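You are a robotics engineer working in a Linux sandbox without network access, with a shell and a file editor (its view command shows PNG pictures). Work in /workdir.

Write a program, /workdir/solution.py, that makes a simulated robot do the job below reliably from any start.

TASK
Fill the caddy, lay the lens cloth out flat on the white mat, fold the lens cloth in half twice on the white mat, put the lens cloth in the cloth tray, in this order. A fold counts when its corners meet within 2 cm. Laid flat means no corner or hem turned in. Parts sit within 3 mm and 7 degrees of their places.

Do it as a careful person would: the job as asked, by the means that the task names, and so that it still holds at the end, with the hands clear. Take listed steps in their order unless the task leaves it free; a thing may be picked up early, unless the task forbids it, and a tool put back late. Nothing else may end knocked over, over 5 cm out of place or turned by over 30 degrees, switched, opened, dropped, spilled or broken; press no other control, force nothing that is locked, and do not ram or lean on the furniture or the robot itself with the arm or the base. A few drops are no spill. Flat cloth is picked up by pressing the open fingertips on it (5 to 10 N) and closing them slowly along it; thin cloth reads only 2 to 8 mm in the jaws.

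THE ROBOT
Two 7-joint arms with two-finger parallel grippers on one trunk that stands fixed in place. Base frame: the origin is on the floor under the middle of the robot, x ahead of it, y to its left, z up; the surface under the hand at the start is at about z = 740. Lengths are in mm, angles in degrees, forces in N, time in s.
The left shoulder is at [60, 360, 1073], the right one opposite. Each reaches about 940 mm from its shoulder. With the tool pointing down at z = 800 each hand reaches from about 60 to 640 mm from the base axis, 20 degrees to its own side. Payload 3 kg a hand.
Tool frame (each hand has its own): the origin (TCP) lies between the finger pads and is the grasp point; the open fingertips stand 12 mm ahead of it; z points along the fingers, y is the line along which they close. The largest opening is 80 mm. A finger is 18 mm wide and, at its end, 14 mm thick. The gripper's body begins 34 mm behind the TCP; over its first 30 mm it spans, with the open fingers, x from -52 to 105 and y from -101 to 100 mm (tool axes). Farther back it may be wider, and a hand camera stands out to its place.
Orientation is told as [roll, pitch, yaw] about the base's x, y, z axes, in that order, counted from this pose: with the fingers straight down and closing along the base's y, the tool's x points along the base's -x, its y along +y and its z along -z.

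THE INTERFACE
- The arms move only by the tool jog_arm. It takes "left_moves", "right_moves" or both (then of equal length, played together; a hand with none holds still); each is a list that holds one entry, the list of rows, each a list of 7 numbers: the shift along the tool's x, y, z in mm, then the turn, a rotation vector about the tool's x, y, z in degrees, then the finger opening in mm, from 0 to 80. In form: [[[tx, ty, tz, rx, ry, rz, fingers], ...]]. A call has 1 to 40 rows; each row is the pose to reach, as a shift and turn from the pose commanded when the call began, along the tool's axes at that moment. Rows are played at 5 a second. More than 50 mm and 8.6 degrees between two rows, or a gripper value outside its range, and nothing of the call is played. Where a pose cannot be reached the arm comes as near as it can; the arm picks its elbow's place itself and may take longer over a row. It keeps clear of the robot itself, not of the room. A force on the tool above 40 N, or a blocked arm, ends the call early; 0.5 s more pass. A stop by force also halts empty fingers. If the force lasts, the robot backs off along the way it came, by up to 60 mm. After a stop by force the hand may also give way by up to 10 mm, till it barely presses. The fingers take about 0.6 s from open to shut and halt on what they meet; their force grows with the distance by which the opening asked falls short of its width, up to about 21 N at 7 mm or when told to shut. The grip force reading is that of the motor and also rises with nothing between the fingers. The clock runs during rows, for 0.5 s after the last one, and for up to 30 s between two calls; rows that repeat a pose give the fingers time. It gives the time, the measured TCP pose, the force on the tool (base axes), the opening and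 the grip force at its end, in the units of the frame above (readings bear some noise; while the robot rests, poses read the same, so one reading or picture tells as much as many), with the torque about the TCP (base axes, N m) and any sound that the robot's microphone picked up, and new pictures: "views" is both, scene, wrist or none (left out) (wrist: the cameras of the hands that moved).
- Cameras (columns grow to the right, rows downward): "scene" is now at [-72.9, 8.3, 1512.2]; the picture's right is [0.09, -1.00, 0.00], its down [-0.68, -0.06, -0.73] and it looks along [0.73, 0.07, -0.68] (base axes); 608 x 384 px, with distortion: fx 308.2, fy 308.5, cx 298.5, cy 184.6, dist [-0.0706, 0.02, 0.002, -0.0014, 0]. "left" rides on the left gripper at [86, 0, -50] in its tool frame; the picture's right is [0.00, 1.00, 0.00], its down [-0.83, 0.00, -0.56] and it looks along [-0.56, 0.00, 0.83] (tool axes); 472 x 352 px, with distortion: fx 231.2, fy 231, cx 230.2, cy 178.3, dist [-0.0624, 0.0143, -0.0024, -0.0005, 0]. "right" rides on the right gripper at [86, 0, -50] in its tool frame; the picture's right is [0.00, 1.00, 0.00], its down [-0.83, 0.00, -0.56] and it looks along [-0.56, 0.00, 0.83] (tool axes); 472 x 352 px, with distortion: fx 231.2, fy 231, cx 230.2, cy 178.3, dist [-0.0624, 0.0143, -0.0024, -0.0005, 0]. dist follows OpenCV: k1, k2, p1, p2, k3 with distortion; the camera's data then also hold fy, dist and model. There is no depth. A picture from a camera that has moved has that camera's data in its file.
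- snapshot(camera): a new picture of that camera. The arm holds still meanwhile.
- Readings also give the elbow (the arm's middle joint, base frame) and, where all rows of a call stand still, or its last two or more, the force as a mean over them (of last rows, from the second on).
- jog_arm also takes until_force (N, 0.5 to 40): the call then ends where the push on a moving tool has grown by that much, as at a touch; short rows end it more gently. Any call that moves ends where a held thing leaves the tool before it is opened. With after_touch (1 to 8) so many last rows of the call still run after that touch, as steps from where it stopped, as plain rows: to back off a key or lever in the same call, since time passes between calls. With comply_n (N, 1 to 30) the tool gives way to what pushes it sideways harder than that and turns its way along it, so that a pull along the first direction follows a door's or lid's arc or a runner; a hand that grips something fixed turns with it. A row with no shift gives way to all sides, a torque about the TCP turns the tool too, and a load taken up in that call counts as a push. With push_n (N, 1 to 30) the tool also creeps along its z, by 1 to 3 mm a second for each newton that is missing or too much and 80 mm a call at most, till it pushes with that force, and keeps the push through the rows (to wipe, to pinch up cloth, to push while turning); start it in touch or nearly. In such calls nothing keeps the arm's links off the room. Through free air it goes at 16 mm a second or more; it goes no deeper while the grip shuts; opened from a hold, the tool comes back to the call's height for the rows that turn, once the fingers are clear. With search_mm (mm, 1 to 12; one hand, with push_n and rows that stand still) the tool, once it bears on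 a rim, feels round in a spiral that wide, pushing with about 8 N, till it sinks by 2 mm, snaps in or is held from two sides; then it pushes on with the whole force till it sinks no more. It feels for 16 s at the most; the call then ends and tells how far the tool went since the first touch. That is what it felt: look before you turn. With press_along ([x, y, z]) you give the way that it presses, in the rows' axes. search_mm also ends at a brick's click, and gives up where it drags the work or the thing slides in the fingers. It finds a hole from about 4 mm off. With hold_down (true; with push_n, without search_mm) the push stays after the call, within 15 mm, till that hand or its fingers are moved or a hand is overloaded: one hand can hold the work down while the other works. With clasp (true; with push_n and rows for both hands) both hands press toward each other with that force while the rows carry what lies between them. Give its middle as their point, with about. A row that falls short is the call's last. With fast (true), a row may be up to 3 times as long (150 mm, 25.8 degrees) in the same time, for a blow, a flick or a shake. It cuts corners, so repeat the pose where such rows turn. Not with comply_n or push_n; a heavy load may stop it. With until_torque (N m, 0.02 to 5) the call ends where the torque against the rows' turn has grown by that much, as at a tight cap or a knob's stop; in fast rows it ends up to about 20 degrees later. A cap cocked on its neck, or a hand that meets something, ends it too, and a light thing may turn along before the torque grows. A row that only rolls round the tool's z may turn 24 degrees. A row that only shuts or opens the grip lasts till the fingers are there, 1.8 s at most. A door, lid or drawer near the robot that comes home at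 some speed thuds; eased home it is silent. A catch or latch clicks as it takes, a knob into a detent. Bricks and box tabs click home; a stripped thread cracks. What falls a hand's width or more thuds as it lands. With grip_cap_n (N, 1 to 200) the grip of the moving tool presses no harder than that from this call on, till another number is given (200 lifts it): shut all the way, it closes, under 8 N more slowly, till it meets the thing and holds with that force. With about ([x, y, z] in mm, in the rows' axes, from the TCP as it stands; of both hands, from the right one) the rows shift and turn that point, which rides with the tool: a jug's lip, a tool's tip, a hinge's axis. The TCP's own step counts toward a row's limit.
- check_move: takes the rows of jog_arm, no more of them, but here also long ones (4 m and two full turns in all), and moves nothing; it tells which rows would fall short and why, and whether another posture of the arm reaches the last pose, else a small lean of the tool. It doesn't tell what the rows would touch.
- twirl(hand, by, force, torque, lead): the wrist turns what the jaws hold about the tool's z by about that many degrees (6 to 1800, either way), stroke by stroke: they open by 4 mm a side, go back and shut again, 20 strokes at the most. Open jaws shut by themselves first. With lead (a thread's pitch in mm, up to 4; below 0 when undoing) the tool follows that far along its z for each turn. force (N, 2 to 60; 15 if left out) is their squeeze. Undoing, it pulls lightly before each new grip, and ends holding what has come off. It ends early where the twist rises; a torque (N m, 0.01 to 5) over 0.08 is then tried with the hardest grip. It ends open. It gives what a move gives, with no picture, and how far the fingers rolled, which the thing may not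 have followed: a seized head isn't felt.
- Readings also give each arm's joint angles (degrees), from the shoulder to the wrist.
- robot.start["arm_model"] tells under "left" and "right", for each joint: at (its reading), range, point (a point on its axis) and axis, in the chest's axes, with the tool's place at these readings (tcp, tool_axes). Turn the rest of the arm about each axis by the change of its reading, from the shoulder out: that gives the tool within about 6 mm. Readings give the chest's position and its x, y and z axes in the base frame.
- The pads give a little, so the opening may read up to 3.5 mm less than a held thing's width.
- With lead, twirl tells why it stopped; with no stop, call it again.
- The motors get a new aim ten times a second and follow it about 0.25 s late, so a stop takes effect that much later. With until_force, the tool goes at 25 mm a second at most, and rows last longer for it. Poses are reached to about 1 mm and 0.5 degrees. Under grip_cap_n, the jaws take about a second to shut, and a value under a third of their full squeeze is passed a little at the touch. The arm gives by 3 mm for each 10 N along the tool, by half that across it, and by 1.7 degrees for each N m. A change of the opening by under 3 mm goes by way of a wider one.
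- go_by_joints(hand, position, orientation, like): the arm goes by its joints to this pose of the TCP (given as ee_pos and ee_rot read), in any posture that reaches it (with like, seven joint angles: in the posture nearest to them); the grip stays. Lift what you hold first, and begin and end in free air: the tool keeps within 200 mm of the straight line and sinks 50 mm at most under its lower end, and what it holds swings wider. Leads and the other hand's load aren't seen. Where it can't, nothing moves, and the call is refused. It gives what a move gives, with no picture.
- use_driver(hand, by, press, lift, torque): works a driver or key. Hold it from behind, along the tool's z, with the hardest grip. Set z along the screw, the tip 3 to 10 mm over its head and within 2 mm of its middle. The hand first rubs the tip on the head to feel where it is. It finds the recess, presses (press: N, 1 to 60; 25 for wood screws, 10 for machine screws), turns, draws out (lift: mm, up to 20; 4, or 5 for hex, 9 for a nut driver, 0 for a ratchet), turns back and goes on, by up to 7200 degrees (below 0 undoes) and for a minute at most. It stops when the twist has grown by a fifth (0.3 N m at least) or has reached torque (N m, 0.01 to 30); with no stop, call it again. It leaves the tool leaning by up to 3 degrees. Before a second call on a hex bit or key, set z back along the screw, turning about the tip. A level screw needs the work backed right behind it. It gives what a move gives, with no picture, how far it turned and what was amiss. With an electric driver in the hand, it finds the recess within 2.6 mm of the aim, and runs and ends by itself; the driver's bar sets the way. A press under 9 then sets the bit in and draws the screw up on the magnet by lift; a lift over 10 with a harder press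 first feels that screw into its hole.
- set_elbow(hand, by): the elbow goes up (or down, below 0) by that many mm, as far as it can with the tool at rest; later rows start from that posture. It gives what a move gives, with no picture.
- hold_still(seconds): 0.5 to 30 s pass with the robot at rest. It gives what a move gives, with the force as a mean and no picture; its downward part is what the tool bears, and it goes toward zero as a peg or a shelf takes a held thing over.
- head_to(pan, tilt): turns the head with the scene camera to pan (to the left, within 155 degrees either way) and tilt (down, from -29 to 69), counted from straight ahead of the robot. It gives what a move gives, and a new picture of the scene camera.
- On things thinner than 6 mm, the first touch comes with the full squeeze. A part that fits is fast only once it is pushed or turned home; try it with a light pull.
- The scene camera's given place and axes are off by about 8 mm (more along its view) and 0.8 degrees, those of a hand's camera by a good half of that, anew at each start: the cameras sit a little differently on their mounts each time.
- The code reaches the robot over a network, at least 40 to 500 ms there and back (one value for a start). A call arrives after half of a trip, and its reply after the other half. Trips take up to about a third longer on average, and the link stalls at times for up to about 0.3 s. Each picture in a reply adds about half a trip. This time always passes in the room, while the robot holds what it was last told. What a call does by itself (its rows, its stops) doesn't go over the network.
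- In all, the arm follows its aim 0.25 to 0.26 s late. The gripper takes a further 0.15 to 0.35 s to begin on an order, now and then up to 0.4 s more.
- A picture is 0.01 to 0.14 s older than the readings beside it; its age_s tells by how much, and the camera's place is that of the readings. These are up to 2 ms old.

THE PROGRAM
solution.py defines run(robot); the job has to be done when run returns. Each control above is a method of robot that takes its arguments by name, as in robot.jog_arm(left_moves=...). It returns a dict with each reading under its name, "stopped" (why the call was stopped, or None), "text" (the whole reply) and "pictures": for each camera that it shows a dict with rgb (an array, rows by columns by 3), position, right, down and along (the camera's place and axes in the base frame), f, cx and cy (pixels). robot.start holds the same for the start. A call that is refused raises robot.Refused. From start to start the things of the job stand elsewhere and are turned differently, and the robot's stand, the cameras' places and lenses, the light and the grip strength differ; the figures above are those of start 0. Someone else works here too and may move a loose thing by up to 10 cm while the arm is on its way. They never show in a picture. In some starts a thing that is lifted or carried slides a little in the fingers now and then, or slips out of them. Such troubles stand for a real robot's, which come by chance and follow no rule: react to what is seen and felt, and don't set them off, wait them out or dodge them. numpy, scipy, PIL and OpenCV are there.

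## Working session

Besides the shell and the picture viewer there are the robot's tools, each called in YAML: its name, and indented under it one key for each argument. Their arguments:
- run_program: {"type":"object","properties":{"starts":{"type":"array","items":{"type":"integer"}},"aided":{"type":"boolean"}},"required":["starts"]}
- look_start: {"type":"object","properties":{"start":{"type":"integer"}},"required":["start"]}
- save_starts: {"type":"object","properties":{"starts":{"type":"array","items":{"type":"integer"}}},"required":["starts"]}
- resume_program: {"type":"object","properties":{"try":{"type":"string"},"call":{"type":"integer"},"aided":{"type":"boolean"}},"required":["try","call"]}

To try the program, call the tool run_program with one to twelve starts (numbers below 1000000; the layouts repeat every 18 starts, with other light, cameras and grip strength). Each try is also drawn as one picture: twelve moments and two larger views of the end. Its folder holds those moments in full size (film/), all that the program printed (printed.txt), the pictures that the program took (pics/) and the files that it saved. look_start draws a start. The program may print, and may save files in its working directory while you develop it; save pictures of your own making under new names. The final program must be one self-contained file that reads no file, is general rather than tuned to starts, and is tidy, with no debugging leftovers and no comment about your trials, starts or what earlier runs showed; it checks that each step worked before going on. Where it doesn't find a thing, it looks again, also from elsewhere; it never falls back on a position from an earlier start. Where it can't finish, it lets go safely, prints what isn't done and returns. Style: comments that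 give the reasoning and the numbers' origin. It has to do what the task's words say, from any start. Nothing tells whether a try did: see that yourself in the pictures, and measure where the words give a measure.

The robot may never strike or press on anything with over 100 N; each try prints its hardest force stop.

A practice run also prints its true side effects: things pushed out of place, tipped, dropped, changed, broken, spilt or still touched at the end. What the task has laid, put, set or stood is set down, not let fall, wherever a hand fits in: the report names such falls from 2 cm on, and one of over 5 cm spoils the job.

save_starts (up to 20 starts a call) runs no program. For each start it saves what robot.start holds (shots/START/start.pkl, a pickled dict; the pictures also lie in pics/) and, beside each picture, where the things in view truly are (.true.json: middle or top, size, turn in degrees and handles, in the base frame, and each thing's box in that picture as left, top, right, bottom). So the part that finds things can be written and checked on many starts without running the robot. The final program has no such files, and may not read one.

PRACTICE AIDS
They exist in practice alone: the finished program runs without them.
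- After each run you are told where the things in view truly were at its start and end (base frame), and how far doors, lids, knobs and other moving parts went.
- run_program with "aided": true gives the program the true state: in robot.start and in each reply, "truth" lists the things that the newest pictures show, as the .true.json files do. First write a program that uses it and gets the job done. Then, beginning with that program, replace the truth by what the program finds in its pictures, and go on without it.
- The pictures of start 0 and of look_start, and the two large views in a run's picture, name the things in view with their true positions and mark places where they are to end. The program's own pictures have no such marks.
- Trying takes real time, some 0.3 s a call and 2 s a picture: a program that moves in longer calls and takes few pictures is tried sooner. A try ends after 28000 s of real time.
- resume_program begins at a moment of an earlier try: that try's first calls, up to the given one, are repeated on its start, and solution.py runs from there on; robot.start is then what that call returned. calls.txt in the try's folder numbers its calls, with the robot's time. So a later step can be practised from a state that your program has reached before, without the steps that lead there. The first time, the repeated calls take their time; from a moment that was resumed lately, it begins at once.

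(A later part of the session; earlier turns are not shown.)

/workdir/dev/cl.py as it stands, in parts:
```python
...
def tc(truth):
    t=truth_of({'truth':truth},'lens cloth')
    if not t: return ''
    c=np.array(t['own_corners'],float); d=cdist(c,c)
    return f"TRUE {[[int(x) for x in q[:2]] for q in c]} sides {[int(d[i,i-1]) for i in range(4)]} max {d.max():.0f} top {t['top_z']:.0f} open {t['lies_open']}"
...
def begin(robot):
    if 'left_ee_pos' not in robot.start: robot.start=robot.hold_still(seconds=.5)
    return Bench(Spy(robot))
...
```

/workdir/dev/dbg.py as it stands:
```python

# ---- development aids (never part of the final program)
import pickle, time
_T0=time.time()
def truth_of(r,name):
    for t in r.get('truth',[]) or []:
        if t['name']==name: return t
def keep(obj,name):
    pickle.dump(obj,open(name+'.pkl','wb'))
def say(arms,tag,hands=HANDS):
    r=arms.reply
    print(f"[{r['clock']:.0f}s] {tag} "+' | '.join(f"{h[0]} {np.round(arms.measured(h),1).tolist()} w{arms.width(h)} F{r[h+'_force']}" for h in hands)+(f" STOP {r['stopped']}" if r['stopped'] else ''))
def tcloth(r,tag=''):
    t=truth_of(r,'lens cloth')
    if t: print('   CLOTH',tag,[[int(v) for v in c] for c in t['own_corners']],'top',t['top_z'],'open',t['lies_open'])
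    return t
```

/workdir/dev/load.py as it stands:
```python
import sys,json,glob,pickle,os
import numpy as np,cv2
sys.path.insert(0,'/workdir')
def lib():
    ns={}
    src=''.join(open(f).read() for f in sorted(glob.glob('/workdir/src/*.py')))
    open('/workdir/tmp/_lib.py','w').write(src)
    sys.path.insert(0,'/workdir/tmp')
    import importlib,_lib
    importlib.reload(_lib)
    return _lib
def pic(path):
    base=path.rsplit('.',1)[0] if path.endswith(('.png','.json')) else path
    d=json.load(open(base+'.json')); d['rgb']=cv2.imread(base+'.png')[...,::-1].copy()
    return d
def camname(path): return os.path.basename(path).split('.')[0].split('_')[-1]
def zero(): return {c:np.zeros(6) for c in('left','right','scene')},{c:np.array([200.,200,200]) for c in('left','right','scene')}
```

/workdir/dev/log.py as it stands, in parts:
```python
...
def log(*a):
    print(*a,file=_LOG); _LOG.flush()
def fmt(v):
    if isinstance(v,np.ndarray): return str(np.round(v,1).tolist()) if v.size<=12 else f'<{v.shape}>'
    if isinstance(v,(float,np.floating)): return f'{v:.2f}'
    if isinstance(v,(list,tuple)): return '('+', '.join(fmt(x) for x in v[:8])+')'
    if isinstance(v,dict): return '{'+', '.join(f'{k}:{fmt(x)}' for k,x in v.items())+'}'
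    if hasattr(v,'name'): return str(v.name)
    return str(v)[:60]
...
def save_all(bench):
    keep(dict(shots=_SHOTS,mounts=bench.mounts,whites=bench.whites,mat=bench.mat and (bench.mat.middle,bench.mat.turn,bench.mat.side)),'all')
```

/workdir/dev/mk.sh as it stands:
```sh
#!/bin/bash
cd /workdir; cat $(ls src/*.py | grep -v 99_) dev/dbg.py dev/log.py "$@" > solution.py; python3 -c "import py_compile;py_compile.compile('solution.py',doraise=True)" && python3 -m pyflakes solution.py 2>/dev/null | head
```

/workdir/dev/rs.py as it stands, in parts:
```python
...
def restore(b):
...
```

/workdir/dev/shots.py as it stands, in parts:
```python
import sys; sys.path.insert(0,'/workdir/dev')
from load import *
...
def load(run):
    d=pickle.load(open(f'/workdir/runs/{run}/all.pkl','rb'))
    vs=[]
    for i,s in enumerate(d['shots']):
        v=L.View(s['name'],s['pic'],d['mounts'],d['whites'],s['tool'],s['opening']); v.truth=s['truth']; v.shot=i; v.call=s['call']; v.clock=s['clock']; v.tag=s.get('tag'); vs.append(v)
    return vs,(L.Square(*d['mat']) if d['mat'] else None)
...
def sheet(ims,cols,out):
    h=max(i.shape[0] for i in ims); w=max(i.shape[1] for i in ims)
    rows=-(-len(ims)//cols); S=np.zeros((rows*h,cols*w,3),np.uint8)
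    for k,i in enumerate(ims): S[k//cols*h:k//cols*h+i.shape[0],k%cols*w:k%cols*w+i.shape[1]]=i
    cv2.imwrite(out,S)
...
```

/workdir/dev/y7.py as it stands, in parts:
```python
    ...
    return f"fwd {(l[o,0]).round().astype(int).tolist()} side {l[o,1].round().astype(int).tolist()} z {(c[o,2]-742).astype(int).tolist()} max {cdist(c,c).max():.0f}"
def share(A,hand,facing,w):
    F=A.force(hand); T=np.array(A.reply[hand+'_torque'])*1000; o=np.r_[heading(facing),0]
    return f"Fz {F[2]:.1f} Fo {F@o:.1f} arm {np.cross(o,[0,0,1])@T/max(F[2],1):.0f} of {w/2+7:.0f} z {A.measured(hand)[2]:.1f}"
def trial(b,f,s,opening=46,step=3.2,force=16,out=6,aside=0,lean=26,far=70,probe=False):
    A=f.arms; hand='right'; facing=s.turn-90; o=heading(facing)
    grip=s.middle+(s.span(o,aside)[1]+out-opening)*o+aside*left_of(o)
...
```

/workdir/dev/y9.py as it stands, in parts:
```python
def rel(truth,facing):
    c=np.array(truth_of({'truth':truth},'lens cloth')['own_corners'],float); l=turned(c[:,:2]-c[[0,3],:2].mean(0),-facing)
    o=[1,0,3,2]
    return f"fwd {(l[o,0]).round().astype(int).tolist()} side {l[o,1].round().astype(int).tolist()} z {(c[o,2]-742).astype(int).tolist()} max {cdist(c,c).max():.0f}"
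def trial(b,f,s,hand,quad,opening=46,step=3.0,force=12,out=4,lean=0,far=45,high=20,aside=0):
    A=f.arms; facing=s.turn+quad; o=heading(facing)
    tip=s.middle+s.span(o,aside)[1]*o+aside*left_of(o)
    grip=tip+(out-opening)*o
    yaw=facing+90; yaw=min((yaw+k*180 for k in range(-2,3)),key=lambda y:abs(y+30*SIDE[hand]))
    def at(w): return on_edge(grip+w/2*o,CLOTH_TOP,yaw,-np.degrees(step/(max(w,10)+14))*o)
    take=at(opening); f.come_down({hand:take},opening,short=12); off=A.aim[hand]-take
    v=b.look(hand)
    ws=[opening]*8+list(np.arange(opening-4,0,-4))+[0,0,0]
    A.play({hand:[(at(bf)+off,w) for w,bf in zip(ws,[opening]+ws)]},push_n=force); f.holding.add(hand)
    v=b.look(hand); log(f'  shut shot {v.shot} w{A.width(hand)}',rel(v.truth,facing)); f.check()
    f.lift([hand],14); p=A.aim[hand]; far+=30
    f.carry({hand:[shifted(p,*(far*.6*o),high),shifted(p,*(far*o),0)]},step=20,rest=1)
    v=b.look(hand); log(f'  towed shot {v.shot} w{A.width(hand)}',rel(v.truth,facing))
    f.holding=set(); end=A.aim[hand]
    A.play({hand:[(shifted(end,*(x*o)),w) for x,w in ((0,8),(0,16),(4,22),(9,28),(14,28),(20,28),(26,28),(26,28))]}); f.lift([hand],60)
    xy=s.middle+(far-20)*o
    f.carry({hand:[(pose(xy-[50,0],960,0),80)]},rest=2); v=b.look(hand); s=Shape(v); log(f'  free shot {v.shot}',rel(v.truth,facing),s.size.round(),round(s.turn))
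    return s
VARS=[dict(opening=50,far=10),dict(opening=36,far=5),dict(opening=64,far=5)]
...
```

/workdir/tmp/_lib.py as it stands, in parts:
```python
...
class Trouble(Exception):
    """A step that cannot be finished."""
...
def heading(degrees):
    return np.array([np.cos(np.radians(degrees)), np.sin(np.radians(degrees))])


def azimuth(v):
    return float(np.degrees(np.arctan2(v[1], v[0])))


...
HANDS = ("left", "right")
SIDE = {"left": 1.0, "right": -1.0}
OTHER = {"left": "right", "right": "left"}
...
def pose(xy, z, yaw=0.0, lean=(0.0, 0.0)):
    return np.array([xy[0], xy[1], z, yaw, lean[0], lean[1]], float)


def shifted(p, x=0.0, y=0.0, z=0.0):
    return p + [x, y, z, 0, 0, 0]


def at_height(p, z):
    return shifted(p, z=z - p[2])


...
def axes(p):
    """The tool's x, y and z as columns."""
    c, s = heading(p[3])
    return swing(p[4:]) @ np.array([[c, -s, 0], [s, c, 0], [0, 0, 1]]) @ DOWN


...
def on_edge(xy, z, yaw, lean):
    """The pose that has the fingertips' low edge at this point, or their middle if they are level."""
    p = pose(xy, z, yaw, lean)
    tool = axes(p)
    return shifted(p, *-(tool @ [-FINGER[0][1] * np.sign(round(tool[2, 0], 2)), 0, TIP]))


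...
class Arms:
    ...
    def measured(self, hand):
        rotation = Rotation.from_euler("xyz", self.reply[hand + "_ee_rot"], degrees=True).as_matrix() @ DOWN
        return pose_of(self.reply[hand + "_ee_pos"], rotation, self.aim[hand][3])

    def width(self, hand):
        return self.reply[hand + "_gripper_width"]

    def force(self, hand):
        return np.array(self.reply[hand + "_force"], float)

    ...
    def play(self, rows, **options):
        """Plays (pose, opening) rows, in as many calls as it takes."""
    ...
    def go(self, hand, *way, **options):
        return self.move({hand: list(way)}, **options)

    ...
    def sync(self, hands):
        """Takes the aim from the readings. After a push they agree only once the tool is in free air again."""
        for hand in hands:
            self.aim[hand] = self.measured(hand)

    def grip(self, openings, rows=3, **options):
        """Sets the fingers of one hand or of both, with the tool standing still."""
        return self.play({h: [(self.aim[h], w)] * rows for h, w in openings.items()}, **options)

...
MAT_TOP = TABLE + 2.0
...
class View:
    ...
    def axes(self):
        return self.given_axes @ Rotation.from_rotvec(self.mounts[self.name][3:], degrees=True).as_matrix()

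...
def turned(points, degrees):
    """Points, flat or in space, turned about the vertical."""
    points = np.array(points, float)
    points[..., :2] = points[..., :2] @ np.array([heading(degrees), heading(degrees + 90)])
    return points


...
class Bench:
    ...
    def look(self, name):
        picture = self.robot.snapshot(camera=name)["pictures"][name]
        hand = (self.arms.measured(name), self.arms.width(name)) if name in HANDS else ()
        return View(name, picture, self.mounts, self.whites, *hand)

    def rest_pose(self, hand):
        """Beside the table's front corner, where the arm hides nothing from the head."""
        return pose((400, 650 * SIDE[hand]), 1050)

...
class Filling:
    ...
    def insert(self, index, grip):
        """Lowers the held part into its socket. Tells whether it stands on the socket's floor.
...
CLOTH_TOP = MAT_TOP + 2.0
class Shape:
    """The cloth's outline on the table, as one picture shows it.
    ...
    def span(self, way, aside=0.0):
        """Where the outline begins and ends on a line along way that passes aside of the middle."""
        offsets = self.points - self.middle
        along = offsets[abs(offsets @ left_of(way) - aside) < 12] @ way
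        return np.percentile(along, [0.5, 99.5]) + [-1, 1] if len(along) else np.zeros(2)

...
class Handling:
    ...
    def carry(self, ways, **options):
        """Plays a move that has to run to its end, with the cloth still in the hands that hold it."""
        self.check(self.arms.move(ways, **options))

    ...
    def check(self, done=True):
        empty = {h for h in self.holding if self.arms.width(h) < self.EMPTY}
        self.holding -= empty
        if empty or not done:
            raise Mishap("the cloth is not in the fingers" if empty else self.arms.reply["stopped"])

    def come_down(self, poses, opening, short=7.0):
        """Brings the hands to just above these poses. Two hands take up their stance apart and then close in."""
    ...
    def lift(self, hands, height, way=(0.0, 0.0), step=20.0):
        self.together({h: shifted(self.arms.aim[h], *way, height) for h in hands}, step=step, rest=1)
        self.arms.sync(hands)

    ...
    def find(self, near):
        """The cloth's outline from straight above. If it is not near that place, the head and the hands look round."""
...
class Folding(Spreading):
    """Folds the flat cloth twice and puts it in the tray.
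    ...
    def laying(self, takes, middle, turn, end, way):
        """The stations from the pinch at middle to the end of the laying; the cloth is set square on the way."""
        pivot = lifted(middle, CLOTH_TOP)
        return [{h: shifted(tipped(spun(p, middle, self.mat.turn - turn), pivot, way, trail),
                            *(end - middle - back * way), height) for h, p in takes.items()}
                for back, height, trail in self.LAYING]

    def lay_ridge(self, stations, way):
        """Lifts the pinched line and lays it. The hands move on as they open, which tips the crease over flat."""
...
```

View /workdir/tmp/a.png

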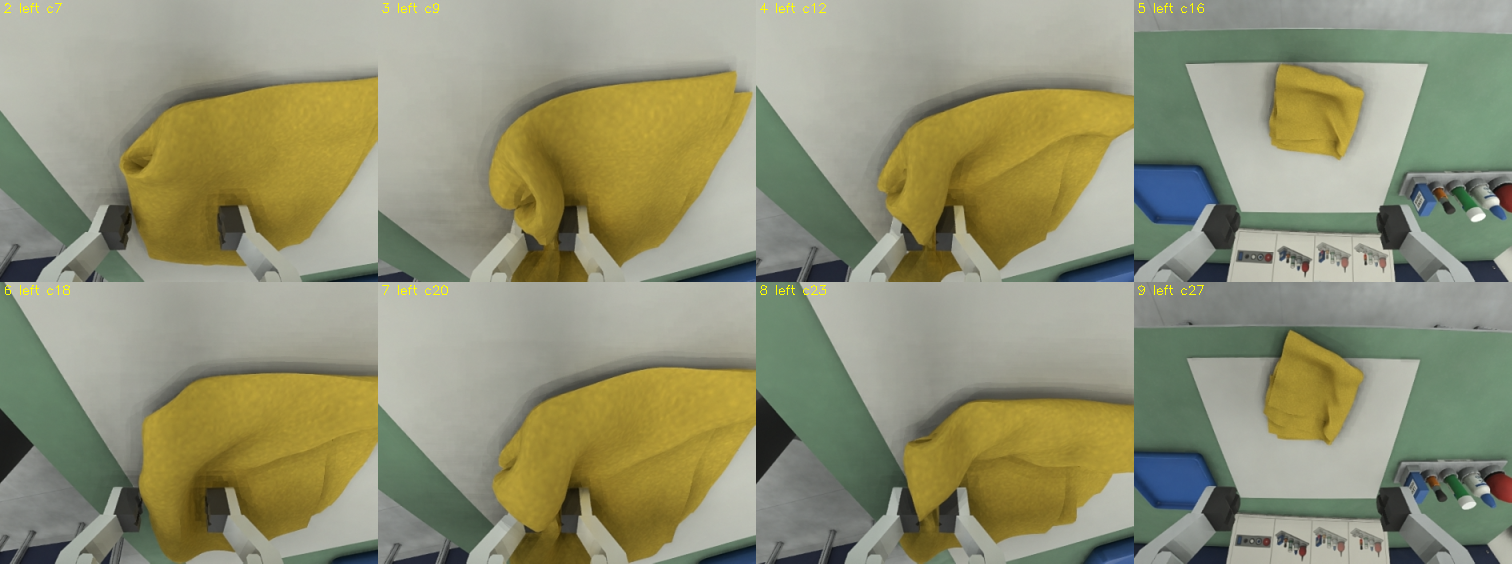

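```bash
cd /workdir; cat > dev/y10.py <<'EOF'
def rel(truth,facing=90):
    c=np.array(truth_of({'truth':truth},'lens cloth')['own_corners'],float); l=turned(c[:,:2]-c[[0,3],:2].mean(0),-facing)
    o=[1,0,3,2]
    return f"fwd {(l[o,0]).round().astype(int).tolist()} side {l[o,1].round().astype(int).tolist()} z {(c[o,2]-742).astype(int).tolist()} max {cdist(c,c).max():.0f}"
def peek(b,tag,hand='left'):
    v=b.look(hand); log(f'  {tag} shot {v.shot} w',[b.arms.width(h) for h in HANDS],rel(v.truth)); return v
def fold2(f,shape,back=(6,3),slid=16,at=-7,inset=4,nlean=38):
    arms,far,near=f.arms,f.near_hand,OTHER[f.near_hand]; b=f.bench
    ahead,left=heading(shape.turn),heading(shape.turn+90); way=heading(f.mat.turn+90)
    aside=shape.span(left).mean(); middle,(crease,hem)=shape.at(0,aside),shape.span(ahead,aside)
    near_line,far_line=middle-back[0]*way,middle-back[1]*way
    near_at=lambda x:on_edge(near_line+x*ahead,CLOTH_TOP,shape.turn-180*SIDE[near],nlean*ahead)
    far_at=lambda x,lean:on_edge(far_line+x*ahead,CLOTH_TOP,shape.turn-180*SIDE[far],-lean*ahead)
    takes={near:near_at(crease+inset),far:far_at(hem+at,14)}
    f.come_down({near:takes[near],far:far_at(hem+9,1)},62,short=5)
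    arms.play({near:[(arms.aim[near],62)]*6},push_n=7.5,press_along=(-axes(takes[near])[2]).tolist())
    xs=list(np.linspace(9,9-slid,int(slid/4)+1)[1:]); e=9-slid
    slide=[(9,1)]*6+[(x,1) for x in xs]+[(e,1),(e,4),(e,7),(e,10)]+[(e,14)]*3
    offset=arms.aim[far]-far_at(hem+9,1)
    f.check(arms.play({far:[(far_at(hem+x,lean)+offset,62) for x,lean in slide]},push_n=6)); peek(b,'slid')
    if not arms.play({h:[(arms.aim[h],w) for w in [*range(58,0,-4),0,0,0]] for h in HANDS}): arms.grip({h:0 for h in HANDS},rows=2)
    f.holding=set(HANDS); peek(b,'pinched'); f.check()
    end=np.array([middle[0],f.mat.middle[1]])+40*way
    lay(f,f.laying(takes,middle,shape.turn,end,way),way); return end+(24-70)*way
def lay(f,stations,way):
    t=f.together; n=[0]
    def tg(*a,**k):
        t(*a,**k); n[0]+=1
        if n[0] in (3,4): peek(f.bench,'hang' if n[0]==3 else 'laid')
    f.together=tg; f.lay_ridge(stations,way); f.together=t
def regrip(f,s,opening=44,out=5,ins=(16,8),force=8,step=3.0):
    arms,far,near=f.arms,f.near_hand,OTHER[f.near_hand]; b=f.bench
    ahead,way=heading(s.turn),heading(s.turn+90)
    lo,hi=s.span(ahead,s.span(way)[1]-25); xs={near:lo+ins[0],far:hi-ins[1]}
    grips={h:s.middle+x*ahead+(s.span(way,-x)[1]+out-opening)*way for h,x in xs.items()}; log('  grips',fmt(grips))
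    leans={near:38,far:-14}
    at=lambda h,w:on_edge(grips[h]+w/2*way,CLOTH_TOP,s.turn-180*SIDE[h],leans[h]*ahead-np.degrees(step/(max(w,14)+14))*way)
    f.come_down({h:at(h,opening) for h in HANDS},opening,short=12); off={h:arms.aim[h]-at(h,opening) for h in HANDS}
    peek(b,'over'); b.look('right')
    ws=[opening]*9+list(np.arange(opening-4,0,-4))+[0,0,0]
    arms.play({h:[(at(h,bf)+off[h],w) for w,bf in zip(ws,[opening]+ws)] for h in HANDS},push_n=force)
    f.holding=set(HANDS); peek(b,'shut'); b.look('right'); f.check()
    takes={h:on_edge(grips[h],CLOTH_TOP,s.turn-180*SIDE[h],leans[h]*ahead) for h in HANDS}
    middle=(grips[near]+grips[far])/2; end=np.array([middle[0],f.mat.middle[1]+40])
    turn=azimuth(grips[far]-grips[near]); way=heading(f.mat.turn+90)
    lay(f,f.laying(takes,middle,turn,end,way),way); return end+(24-70)*way
def run(robot):
    b=begin(robot); A=b.arms; restore(b)
    try:
        f=Folding(b); s=f.find(np.array([680,80.])); xy=fold2(f,s); s=f.find(xy); log(rel(_SHOTS[-1]['truth']))
        for k in (dict(),):
            xy=regrip(f,s,**k); s=f.find(xy); log(rel(_SHOTS[-1]['truth']))
    except (Trouble,Mishap) as e: print('TROUBLE',e); b.look('left'); b.look('right')
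    finally: save_all(b); print(round(time.time()-_T0))
EOF
dev/mk.sh dev/cl.py dev/rs.py dev/y10.py
```

```text
(no output)
```

resume_program:
  try: "031_start16"
  call: 178
  aided: true

```text
start 16: the program ran to its end; ended at 497 s after 40 calls; force stops 0; side effects: none; picture: runs/062_start16/film.png
truly, at the start (base frame, mm): air blower middle [692.0, 411.0, 794.0], turned -64.0 degrees; fluid bottle middle [668.0, 549.0, 782.0], turned -121.0 degrees; swab tube middle [655.0, 301.0, 780.0], turned 85.0 degrees; dust brush middle [741.0, 160.0, 775.0], turned 176.0 degrees; tissue pack middle [695.0, 341.0, 770.0], turned -177.0 degrees; lens cloth middle [609.0, -225.0, 757.0], its own corners [[692.0, -250.0, 741.0], [596.0, -316.0, 752.0], [563.0, -292.0, 741.0], [581.0, -95.0, 764.0]], 33% lying open; white mat top [740.0, 100.0, 742.0], turned -90.0 degrees; clean tray top [851.0, -208.0, 744.0], turned -90.0 degrees; caddy middle [810.0, 415.0, 752.0], turned -90.0 degrees
truly, at the end (base frame, mm): air blower middle [810.0, 508.0, 802.0], turned -64.0 degrees; fluid bottle middle [809.0, 453.0, 790.0], turned -121.0 degrees; swab tube middle [809.0, 406.0, 788.0], turned 85.0 degrees; dust brush middle [810.0, 363.0, 781.0], turned 175.0 degrees; tissue pack middle [809.0, 321.0, 778.0], turned 180.0 degrees; lens cloth middle [679.0, 88.0, 746.0], its own corners [[726.0, 12.0, 744.0], [740.0, 46.0, 745.0], [741.0, 14.0, 743.0], [743.0, 15.0, 743.0]], 28% lying open; white mat top [740.0, 100.0, 742.0], turned -90.0 degrees; clean tray top [851.0, -208.0, 744.0], turned -90.0 degrees
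248
```

```bash
cd /workdir; cat runs/062_start16/log.txt | cut -c1-200; python3 dev/shots.py tmp/a.png 4 0.8 062_start16:2,3,4,5,6,7,8,9,10,11,12,13
```

```text
[398s c4] SEE shot 1 a0.480 at [683, 79] t1 [142, 278] blunt 13 hems 2  TRUE [[747, -61], [749, -59], [746, 215], [747, 212]] sides [273, 3, 274, 3] max 276 top 752 open 0.51
  slid shot 2 w [61.9, 62.0] fwd [-132, -136, 136, 136] side [1, 0, 0, 2] z [2, 1, 1, 1] max 273
  pinched shot 3 w [2.8, 2.8] fwd [-102, -118, 118, 120] side [-2, -2, 2, 6] z [2, 1, 1, 2] max 238
  hang shot 4 w [2.8, 2.3] fwd [-18, -4, 4, 12] side [4, 2, -2, -2] z [62, 46, 40, 44] max 36
  laid shot 5 w [2.8, 2.6] fwd [12, -2, 2, 10] side [5, 3, -3, -2] z [4, 2, 2, 1] max 14
[454s c22] SEE shot 6 a0.243 at [676, 95] t0 [142, 148] blunt 28 hems 0  TRUE [[740, 20], [739, 34], [746, 33], [747, 24]] sides [8, 14, 7, 9] max 14 top 763 open 0.27
fwd [12, -2, 2, 11] side [4, 4, -4, -2] z [4, 3, 2, 1] max 14
  grips {right:[631.0, 123.7], left:[739.0, 128.0]}
  over shot 7 w [44.0, 44.1] fwd [12, -2, 2, 11] side [4, 4, -4, -2] z [4, 3, 2, 1] max 14
  shut shot 9 w [2.8, 6.7] fwd [35, -2, 2, 15] side [-8, 4, -4, -6] z [5, 1, 1, 1] max 39
  hang shot 11 w [2.5, 2.1] fwd [-50, -3, 3, 6] side [20, 8, -8, -4] z [90, 26, 26, 22] max 91
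  laid shot 12 w [2.8, 2.0] fwd [38, -2, 2, 0] side [0, 8, -8, -6] z [3, 3, 1, 1] max 40
[496s c40] SEE shot 13 a0.252 at [677, 90] t-1 [138, 154] blunt 20 hems 0  TRUE [[726, 12], [740, 46], [741, 14], [743, 15]] sides [17, 36, 32, 2] max 37 top 762 open 0.28
fwd [32, -2, 2, 1] side [-6, 8, -8, -6] z [3, 2, 1, 1] max 37
```

View /workdir/tmp/a.png

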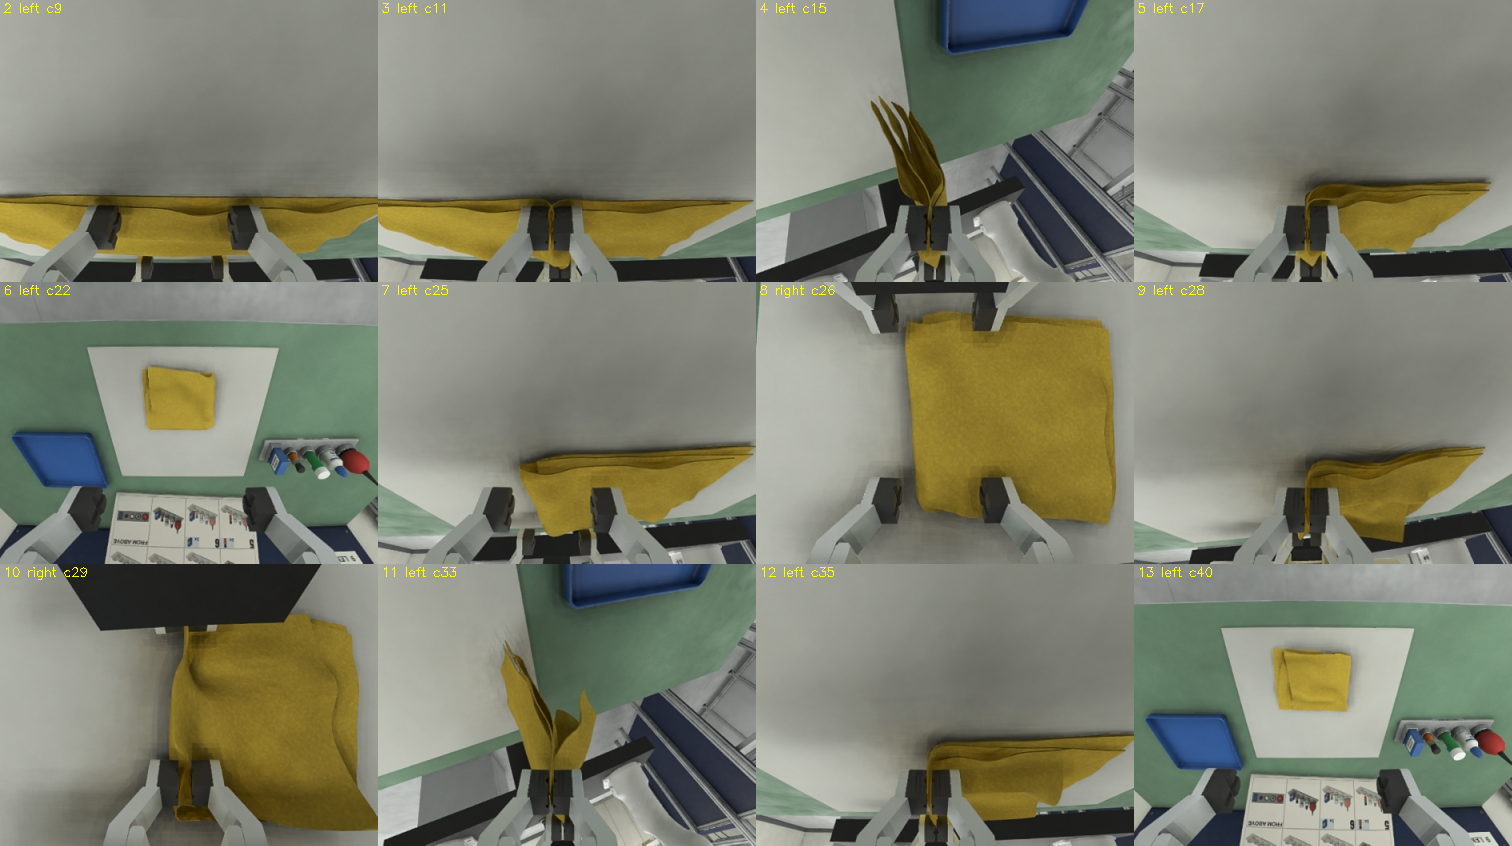

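```bash
cd /workdir; sed -n '198,204p' runs/062_start16/calls.txt | tr '\n' ';'; python3 - <<'EOF'
s=open('dev/y10.py').read()
s=s.replace("""    ws=[opening]*9+list(np.arange(opening-4,0,-4))+[0,0,0]
    arms.play({h:[(at(h,bf)+off[h],w) for w,bf in zip(ws,[opening]+ws)] for h in HANDS},push_n=force)
""","""    ws=[opening]*9+list(np.arange(opening-4,0,-4))+[0,0,0]; prs=list(zip(ws,[opening]+ws))
    for i,j in ((0,9),(9,11),(11,13),(13,15),(15,17),(17,30)):
        def rows(h):
            r=[(at(h,bf)+off[h],w) for w,bf in prs[i:j]]; r.append((at(h,r[-1][1])+off[h],r[-1][1]))
            return [(at_height(p,arms.aim[h][2]),w) for p,w in r]
        arms.play({h:rows(h) for h in HANDS},push_n=force); peek(b,'step'); log('     ',share(arms,far,90,0),'y',arms.measured(far)[1].round(1))
    raise Trouble('seen')
""").replace("xy=fold2(f,s); s=f.find(xy); log","log")
s+='''
def share(A,hand,facing,w):
    F=A.force(hand); T=np.array(A.reply[hand+'_torque'])*1000; o=np.r_[heading(facing),0]
    return f"Fz {F[2]:.1f} Fo {F@o:.1f} arm {np.cross(o,[0,0,1])@T/max(F[2],1):.0f} z {A.measured(hand)[2]:.1f}"
'''
open('dev/y11.py','w').write(s)
EOF
dev/mk.sh dev/cl.py dev/rs.py dev/y11.py; cat dev/shots.py | tail -22
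```

```text
198 452.8 s jog_arm;199 454.5 s jog_arm;200 454.7 s snapshot;201 460.1 s jog_arm;202 463.1 s jog_arm;203 463.3 s snapshot;204 463.5 s snapshot;    for t in v.truth or []:
        if t['name']==name: return t
def img(v,scale=1,label=None):
    im=np.clip(v.raw,0,255).astype(np.uint8)[...,::-1].copy()
    if scale!=1: im=cv2.resize(im,None,fx=scale,fy=scale,interpolation=cv2.INTER_CUBIC if scale>1 else cv2.INTER_AREA)
    cv2.putText(im,label or f'{v.shot} {v.name} c{v.call}',(3,12),0,0.42,(0,255,255),1)
    return im
def dots(im,px,scale,col=(0,0,255),r=1):
    for p in np.reshape(px,(-1,2)): cv2.circle(im,(int(round((p[0]+.5)*scale-.5)),int(round((p[1]+.5)*scale-.5))),r,col,-1)
def sheet(ims,cols,out):
    h=max(i.shape[0] for i in ims); w=max(i.shape[1] for i in ims)
    rows=-(-len(ims)//cols); S=np.zeros((rows*h,cols*w,3),np.uint8)
    for k,i in enumerate(ims): S[k//cols*h:k//cols*h+i.shape[0],k%cols*w:k%cols*w+i.shape[1]]=i
    cv2.imwrite(out,S)
if __name__=='__main__':
    out,cols,scale=sys.argv[1],int(sys.argv[2]),float(sys.argv[3]); ims=[]
    for a in sys.argv[4:]:
        run,ids=a.split(':'); vs,_=load(run)
        for t in ids.split(','):
            r=range(int(t.split('-')[0]),min(int(t.split('-')[1])+1,len(vs))) if '-' in t[1:] else [int(t)]
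            ims+=[img(vs[i],scale) for i in r if i<len(vs)]
    sheet(ims,cols,out)
```

resume_program:
  try: "062_start16"
  call: 200
  aided: true

```text
start 16: the program ran to its end; ended at 480 s after 22 calls; force stops 0; side effects: clean cloth is still touched; picture: runs/063_start16/film.png
truly, at the start (base frame, mm): air blower middle [692.0, 411.0, 794.0], turned -64.0 degrees; fluid bottle middle [668.0, 549.0, 782.0], turned -121.0 degrees; swab tube middle [655.0, 301.0, 780.0], turned 85.0 degrees; dust brush middle [741.0, 160.0, 775.0], turned 176.0 degrees; tissue pack middle [695.0, 341.0, 770.0], turned -177.0 degrees; lens cloth middle [609.0, -225.0, 757.0], its own corners [[692.0, -250.0, 741.0], [596.0, -316.0, 752.0], [563.0, -292.0, 741.0], [581.0, -95.0, 764.0]], 33% lying open; white mat top [740.0, 100.0, 742.0], turned -90.0 degrees; clean tray top [851.0, -208.0, 744.0], turned -90.0 degrees; caddy middle [810.0, 415.0, 752.0], turned -90.0 degrees
truly, at the end (base frame, mm): tissue pack middle [809.0, 321.0, 778.0], turned 180.0 degrees; lens cloth middle [679.0, 83.0, 745.0], its own corners [[727.0, 9.0, 743.0], [735.0, 31.0, 746.0], [747.0, 33.0, 743.0], [742.0, 13.0, 743.0]], 24% lying open; white mat top [740.0, 100.0, 742.0], turned -90.0 degrees; caddy middle [809.0, 415.0, 752.0], turned -90.0 degrees; leaflet middle [1092.0, 103.0, 873.0], turned -94.0 degrees; cloth tray middle [851.0, -208.0, 750.0], turned -90.0 degrees
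TROUBLE seen
202
```

```bash
cd /workdir; cat runs/063_start16/log.txt | cut -c1-150 | tail -n +2; cat > dev/crop.py <<'EOF'
import sys; sys.path.insert(0,'/workdir/dev')
from shots import *
run,ids=sys.argv[1].split(':'); x0,y0,x1,y1=map(int,sys.argv[2].split(',')); sc=float(sys.argv[3]); vs,_=load(run); ims=[]
for i in ids.split(','):
    v=vs[int(i)]; im=np.clip(v.raw,0,255).astype(np.uint8)[y0:y1,x0:x1,::-1]
    im=cv2.resize(im,None,fx=sc,fy=sc,interpolation=cv2.INTER_CUBIC); cv2.putText(im,i,(3,12),0,0.45,(0,0,255),1); ims.append(im)
sheet(ims,int(sys.argv[4]),'/workdir/tmp/a.png')
EOF
python3 dev/crop.py 063_start16:2,4,5,6,7,8,9 130,190,400,330 1.8 3
```

```text
fwd [12, -2, 2, 11] side [4, 4, -4, -2] z [4, 3, 2, 1] max 14
  grips {right:[631.0, 124.0], left:[739.0, 128.0]}
  over shot 2 w [43.9, 44.0] fwd [12, -2, 2, 11] side [4, 4, -4, -2] z [4, 3, 2, 1] max 14
  step shot 4 w [43.9, 43.7] fwd [12, -2, 2, 11] side [4, 4, -4, -2] z [4, 3, 2, 1] max 14
      Fz 8.6 Fo 1.9 arm 2 z 757.8 y 149.9
  step shot 5 w [36.2, 36.0] fwd [14, -2, 2, 11] side [2, 4, -4, -3] z [4, 3, 2, 1] max 16
      Fz 10.9 Fo 2.9 arm 9 z 757.9 y 147.4
  step shot 6 w [28.2, 28.3] fwd [13, -2, 2, 11] side [1, 5, -5, -4] z [4, 3, 2, 1] max 16
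      Fz 4.6 Fo 1.1 arm -33 z 757.8 y 142.3
  step shot 7 w [20.4, 20.3] fwd [16, -3, 3, 12] side [0, 4, -4, -4] z [4, 3, 2, 1] max 20
      Fz 5.2 Fo 0.5 arm -25 z 758.2 y 140.1
  step shot 8 w [13.2, 11.8] fwd [18, -2, 2, 17] side [0, 6, -6, -6] z [4, 1, 1, 1] max 22
      Fz 6.1 Fo 3.9 arm -26 z 758.3 y 135.0
  step shot 9 w [3.9, 3.7] fwd [20, -2, 2, 22] side [0, 8, -8, -12] z [4, 1, 1, 1] max 31
      Fz 8.9 Fo 3.5 arm 4 z 758.2 y 129.2
```

View /workdir/tmp/a.png

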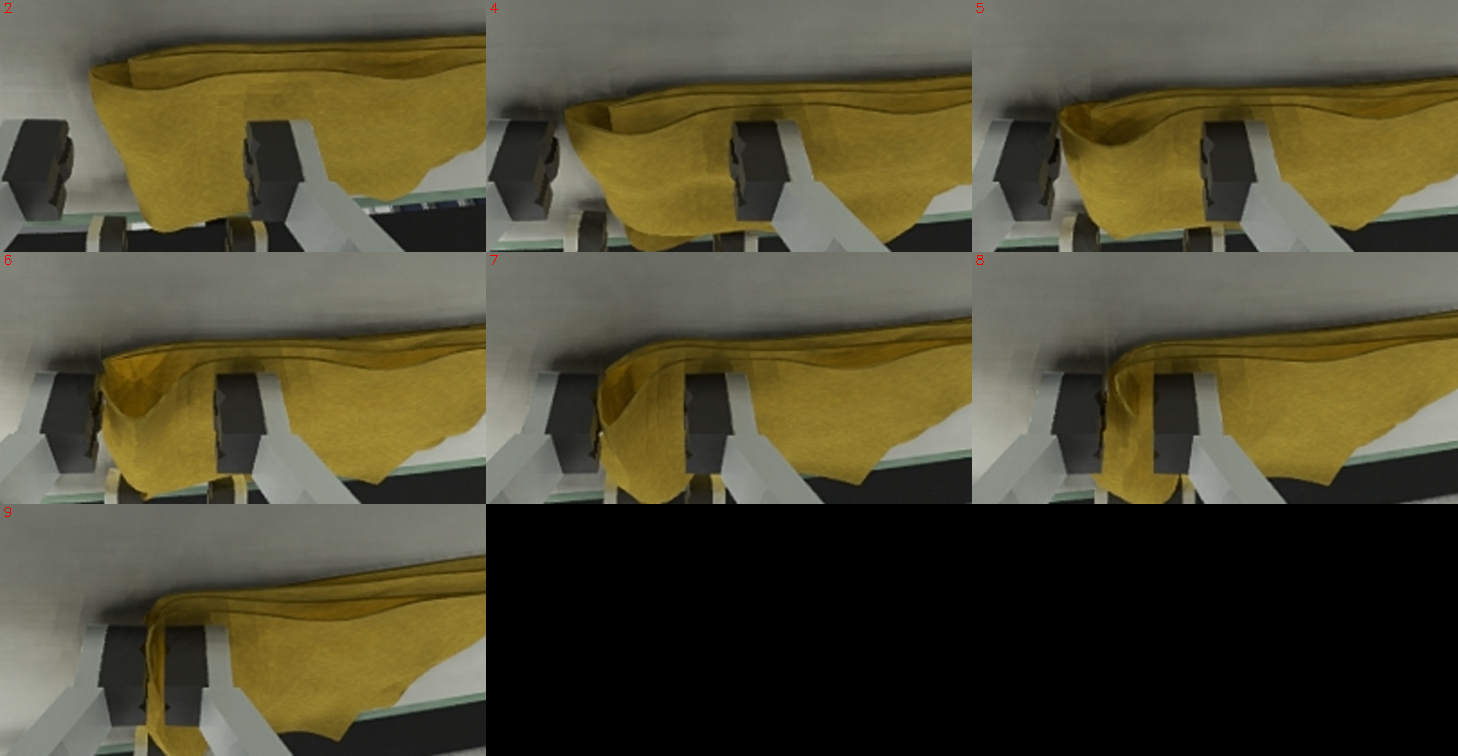

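```bash
cd /workdir; tail -4 runs/063_start16/calls.txt | tr '\n' ';'; cat > dev/y12.py <<'EOF'
def ab(truth):
    c=np.array(truth_of({'truth':truth},'lens cloth')['own_corners'],float); o=[1,0,3,2]
    return f"x {c[o,0].astype(int).tolist()} y {c[o,1].astype(int).tolist()} z {(c[o,2]-742).astype(int).tolist()} max {cdist(c,c).max():.0f}"
def pat(f,hand,start,way,far,gap,force=2.5,yaw=None):
    A=f.arms; b=f.bench; yaw=azimuth(way) if yaw is None else yaw
    p=on_edge(start,MAT_TOP,yaw,(0,0)); f.come_down({hand:p},gap,short=5); p=A.aim[hand]
    A.play({hand:[(p,gap)]*7},push_n=force)
    for k in range(3):
        p=A.aim[hand]; A.play({hand:[(shifted(p,*(way*far/3*s)),gap) for s in (.25,.5,.75,1,1)]},push_n=force)
        v=b.look(hand); log(f'   pat shot {v.shot}',A.measured(hand)[:3].round(),ab(v.truth))
    f.lift([hand],3,-15*way); f.lift([hand],50); v=b.look(hand); log(f'  free shot {v.shot}',ab(v.truth))
def run(robot):
    b=begin(robot); A=b.arms; restore(b)
    try:
        f=Folding(b); f.holding=set(HANDS); way=heading(90)
        takes={h:on_edge(np.array(xy),CLOTH_TOP,-180*SIDE[h],(l,0)) for h,xy,l in (('right',(631,124.),38),('left',(739,128.),-14))}
        for h in HANDS: A.aim[h][3]=takes[h][3]
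        A.sync(HANDS)
        lay(f,f.laying(takes,np.array([685,126.]),2,np.array([685,180.]),way),way)
        s=f.find(np.array([685,130.])); log(ab(_SHOTS[-1]['truth']))
        A.go('right',b.rest_pose('right'))
        d=heading(s.turn+135); corner=s.at(s.size[0]/2,-s.size[1]/2)
        pat(f,'left',corner-12*d,d,33,30,yaw=s.turn-45)
        s=f.find(s.middle); d=heading(s.turn+90)
        pat(f,'left',s.at(20,-s.size[1]/2-14),d,24,50,yaw=s.turn-90)
    except (Trouble,Mishap) as e: print('TROUBLE',e); b.look('left'); b.look('right')
    finally: save_all(b); print(round(time.time()-_T0))
EOF
sed -n '1,/^def regrip/p' dev/y10.py | head -n -1 > dev/y10lib.py; dev/mk.sh dev/cl.py dev/rs.py dev/y10lib.py dev/y12.py
```

```text
219 479.4 s jog_arm;220 479.6 s snapshot;221 479.9 s snapshot;222 480.2 s snapshot;
```

resume_program:
  try: "063_start16"
  call: 220
  aided: true

```text
start 16: the program ran to its end; ended at 541 s after 38 calls; force stops 0; side effects: none; picture: runs/064_start16/film.png
truly, at the start (base frame, mm): air blower middle [692.0, 411.0, 794.0], turned -64.0 degrees; fluid bottle middle [668.0, 549.0, 782.0], turned -121.0 degrees; swab tube middle [655.0, 301.0, 780.0], turned 85.0 degrees; dust brush middle [741.0, 160.0, 775.0], turned 176.0 degrees; tissue pack middle [695.0, 341.0, 770.0], turned -177.0 degrees; lens cloth middle [609.0, -225.0, 757.0], its own corners [[692.0, -250.0, 741.0], [596.0, -316.0, 752.0], [563.0, -292.0, 741.0], [581.0, -95.0, 764.0]], 33% lying open; white mat top [740.0, 100.0, 742.0], turned -90.0 degrees; clean tray top [851.0, -208.0, 744.0], turned -90.0 degrees; caddy middle [810.0, 415.0, 752.0], turned -90.0 degrees
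truly, at the end (base frame, mm): fluid bottle middle [809.0, 453.0, 790.0], turned -121.0 degrees; lens cloth middle [667.0, 125.0, 747.0], its own corners [[682.0, 46.0, 760.0], [727.0, 87.0, 745.0], [731.0, 52.0, 743.0], [691.0, 44.0, 742.0]], 31% lying open; white mat top [740.0, 100.0, 742.0], turned -90.0 degrees; clean tray top [851.0, -208.0, 744.0], turned -90.0 degrees; cloth tray middle [851.0, -208.0, 750.0], turned -90.0 degrees; caddy middle [809.0, 415.0, 752.0], turned -90.0 degrees; leaflet middle [1092.0, 103.0, 873.0], turned -94.0 degrees
295
```

```bash
cd /workdir; cat runs/064_start16/log.txt | cut -c1-150; python3 dev/shots.py tmp/a.png 4 0.8 064_start16:3-14
```

```text
  hang shot 1 w [2.1, 3.6] fwd [-13, -14, 14, 21] side [-46, 6, -6, -58] z [60, 24, 1, 25] max 76
  laid shot 2 w [2.1, 4.1] fwd [50, 10, -10, 17] side [-43, 9, -9, -48] z [2, 18, 1, 1] max 70
[503s c13] SEE shot 3 a0.292 at [665, 121] t-11 [155, 182] blunt 40 hems 0  TRUE [[681, 46], [727, 87], [732, 48], [694, 22]] sides [31, 63, 39, 46] m
x [727, 681, 694, 732] y [87, 46, 22, 48] z [3, 17, 1, 1] max 73
   pat shot 4 [722.  12. 754.] x [727, 681, 694, 732] y [87, 46, 22, 48] z [3, 17, 1, 1] max 73
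   pat shot 5 [716.  22. 754.] x [727, 681, 694, 732] y [87, 46, 22, 48] z [3, 17, 1, 1] max 73
   pat shot 6 [710.  31. 754.] x [727, 682, 689, 728] y [87, 48, 30, 55] z [4, 20, 0, 1] max 69
  free shot 7 x [727, 682, 689, 730] y [87, 47, 29, 52] z [3, 20, 0, 1] max 69
[525s c27] SEE shot 8 a0.290 at [666, 123] t-13 [153, 181] blunt 39 hems 0  TRUE [[682, 47], [727, 87], [730, 52], [689, 29]] sides [27, 62, 35, 47] m
   pat shot 9 [663.  23. 754.] x [727, 682, 689, 730] y [87, 47, 29, 52] z [3, 20, 0, 1] max 69
   pat shot 10 [665.  33. 754.] x [727, 682, 691, 730] y [87, 49, 37, 52] z [4, 25, 0, 1] max 63
   pat shot 11 [666.  40. 754.] x [726, 683, 691, 730] y [87, 50, 44, 52] z [5, 25, 0, 1] max 60
  free shot 12 x [727, 682, 691, 731] y [87, 46, 44, 52] z [3, 18, 0, 1] max 63
```

View /workdir/tmp/a.png

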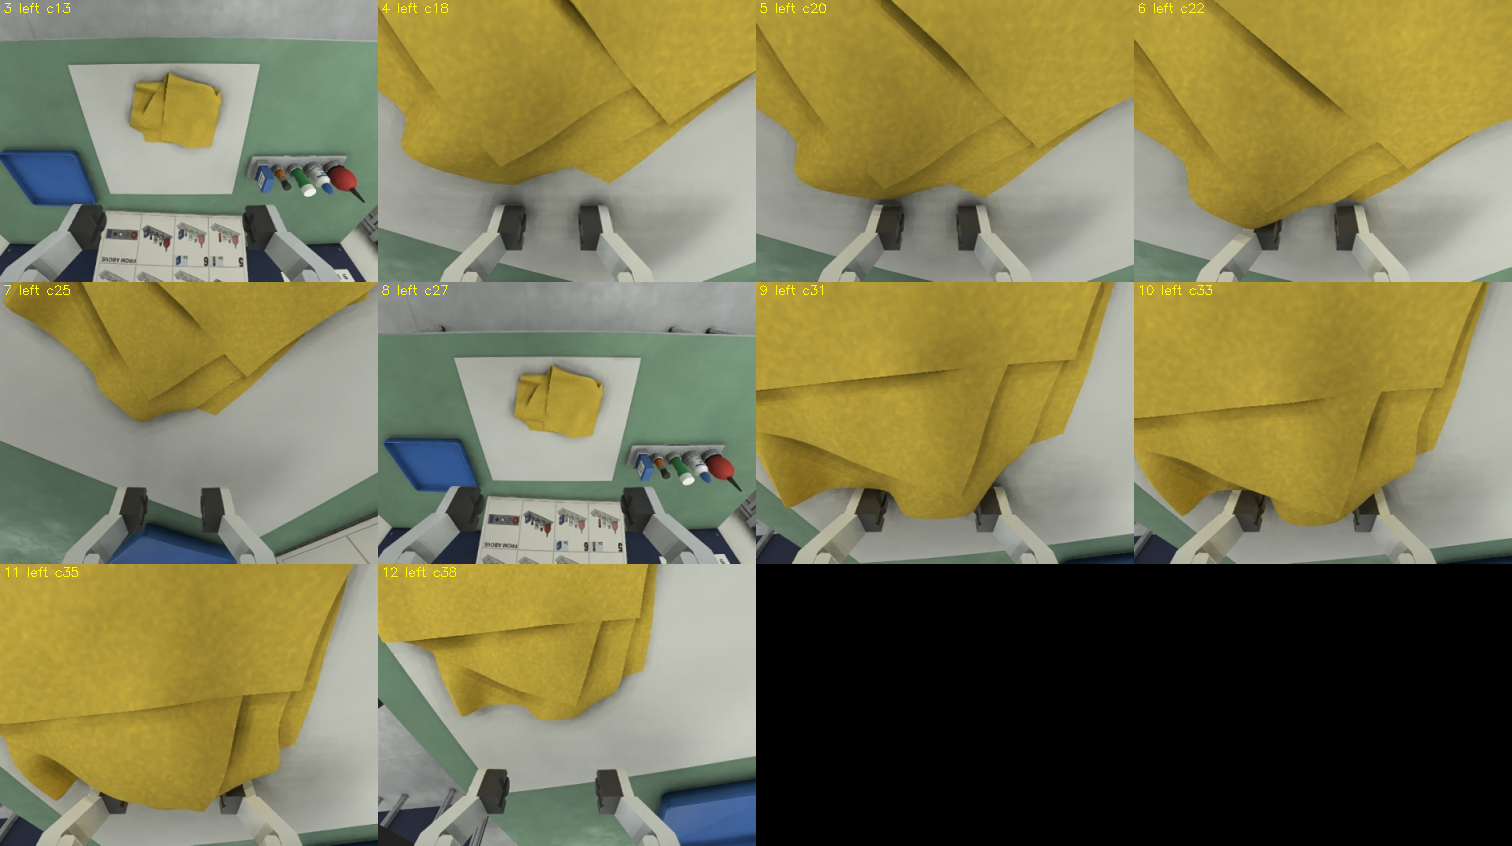

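```bash
cd /workdir; cat > dev/y13.py <<'EOF'
def rel(truth,facing=90):
    c=np.array(truth_of({'truth':truth},'lens cloth')['own_corners'],float); l=turned(c[:,:2]-c[[0,3],:2].mean(0),-facing)
    o=[1,0,3,2]
    return f"fwd {(l[o,0]).round().astype(int).tolist()} side {l[o,1].round().astype(int).tolist()} z {(c[o,2]-742).astype(int).tolist()} max {cdist(c,c).max():.0f}"
def peek(b,tag,hand='left'):
    v=b.look(hand); log(f'  {tag} shot {v.shot} w{b.arms.width(hand)}',rel(v.truth)); return v
def trial(b,f,s,mode,opening=30,inset=12,out=4,high=35,far=70,z=0,force=5,hand='left'):
    A=f.arms; facing=s.turn+135; o=heading(facing)
    along=(s.rim-s.middle)@o; tip=s.rim[along>along.max()-5].mean(0); tip=tip+o*(along.max()-(tip-s.middle)@o); log('  tip',tip.round(),round(along.max()))
    if mode=='along':
        grip=tip+(out-opening)*o; yaw=facing-90
        at=lambda w:on_edge(grip+w/2*o,CLOTH_TOP,yaw,-np.degrees(3/(max(w,14)+14))*o)
    else:
        grip=tip-inset*o; yaw=facing-180
        at=lambda w:on_edge(grip,MAT_TOP+z,yaw,(0,0))
    f.come_down({hand:at(opening)},opening,short=25); peek(b,'over'); off=A.aim[hand]-shifted(at(opening),z=25)
    A.go(hand,shifted(at(opening)+off,z=4*(z==0)),step=10,rest=1); off[2]+=4*(z==0)
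    ws=[opening]*7+list(np.arange(opening-4,0,-4))+[0,0,0]
    A.play({hand:[(at(w)+off,w) for w in ws]},**({} if z else dict(push_n=force))); f.holding.add(hand)
    peek(b,'shut'); f.check()
    f.lift([hand],12); p=A.aim[hand]
    f.carry({hand:[shifted(p,*(far*.5*o),high),shifted(p,*(far*.7*o),high)]},step=15,rest=1); peek(b,'up')
    f.carry({hand:[shifted(p,*(far*o),0)]},step=15,rest=1)
    f.holding=set(); end=A.aim[hand]
    A.play({hand:[(shifted(end,*(x*o*(mode=='along'))),w) for x,w in ((0,8),(0,16),(4,22),(9,28),(14,28),(20,28),(26,28),(26,28))]}); f.lift([hand],60)
    f.carry({hand:[(pose(s.middle+[-70,40],930,0),80)]},rest=2); s=Shape(peek(b,'free')); log(s.size.round(),round(s.turn))
    return s
def run(robot):
    b=begin(robot); A=b.arms; restore(b)
    try:
        f=Folding(b); s=Shape(peek(b,'start'))
        for k in VARS: log(k); s=trial(b,f,s,**k)
    except (Trouble,Mishap) as e: print('TROUBLE',e); b.look('left')
    finally: save_all(b); print(round(time.time()-_T0))
EOF
echo "VARS=[dict(mode='along',opening=28)]" > dev/v.py; dev/mk.sh dev/cl.py dev/rs.py dev/y13.py dev/v.py
```

```text
(no output)
```

resume_program:
  try: "062_start16"
  call: 200
  aided: true

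```text
start 16: the program ran to its end; ended at 478 s after 16 calls; force stops 0; side effects: none; picture: runs/065_start16/film.png
truly, at the start (base frame, mm): air blower middle [692.0, 411.0, 794.0], turned -64.0 degrees; fluid bottle middle [668.0, 549.0, 782.0], turned -121.0 degrees; swab tube middle [655.0, 301.0, 780.0], turned 85.0 degrees; dust brush middle [741.0, 160.0, 775.0], turned 176.0 degrees; tissue pack middle [695.0, 341.0, 770.0], turned -177.0 degrees; lens cloth middle [609.0, -225.0, 757.0], its own corners [[692.0, -250.0, 741.0], [596.0, -316.0, 752.0], [563.0, -292.0, 741.0], [581.0, -95.0, 764.0]], 33% lying open; white mat top [740.0, 100.0, 742.0], turned -90.0 degrees; clean tray top [851.0, -208.0, 744.0], turned -90.0 degrees; caddy middle [810.0, 415.0, 752.0], turned -90.0 degrees
truly, at the end (base frame, mm): air blower middle [810.0, 508.0, 802.0], turned -64.0 degrees; fluid bottle middle [809.0, 453.0, 790.0], turned -121.0 degrees; swab tube middle [809.0, 406.0, 788.0], turned 85.0 degrees; dust brush middle [810.0, 363.0, 781.0], turned 175.0 degrees; tissue pack middle [809.0, 321.0, 778.0], turned 180.0 degrees; lens cloth middle [644.0, 135.0, 745.0], its own corners [[701.0, 62.0, 744.0], [701.0, 80.0, 746.0], [710.0, 73.0, 743.0], [709.0, 66.0, 743.0]], 26% lying open; white mat top [740.0, 100.0, 742.0], turned -90.0 degrees; clean tray top [851.0, -208.0, 744.0], turned -90.0 degrees; caddy middle [809.0, 415.0, 752.0], turned -90.0 degrees
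88
```

```bash
cd /workdir; echo "VARS=[dict(mode='across',opening=64,inset=10,z=3)]" > dev/v.py; dev/mk.sh dev/cl.py dev/rs.py dev/y13.py dev/v.py
```

```text
(no output)
```

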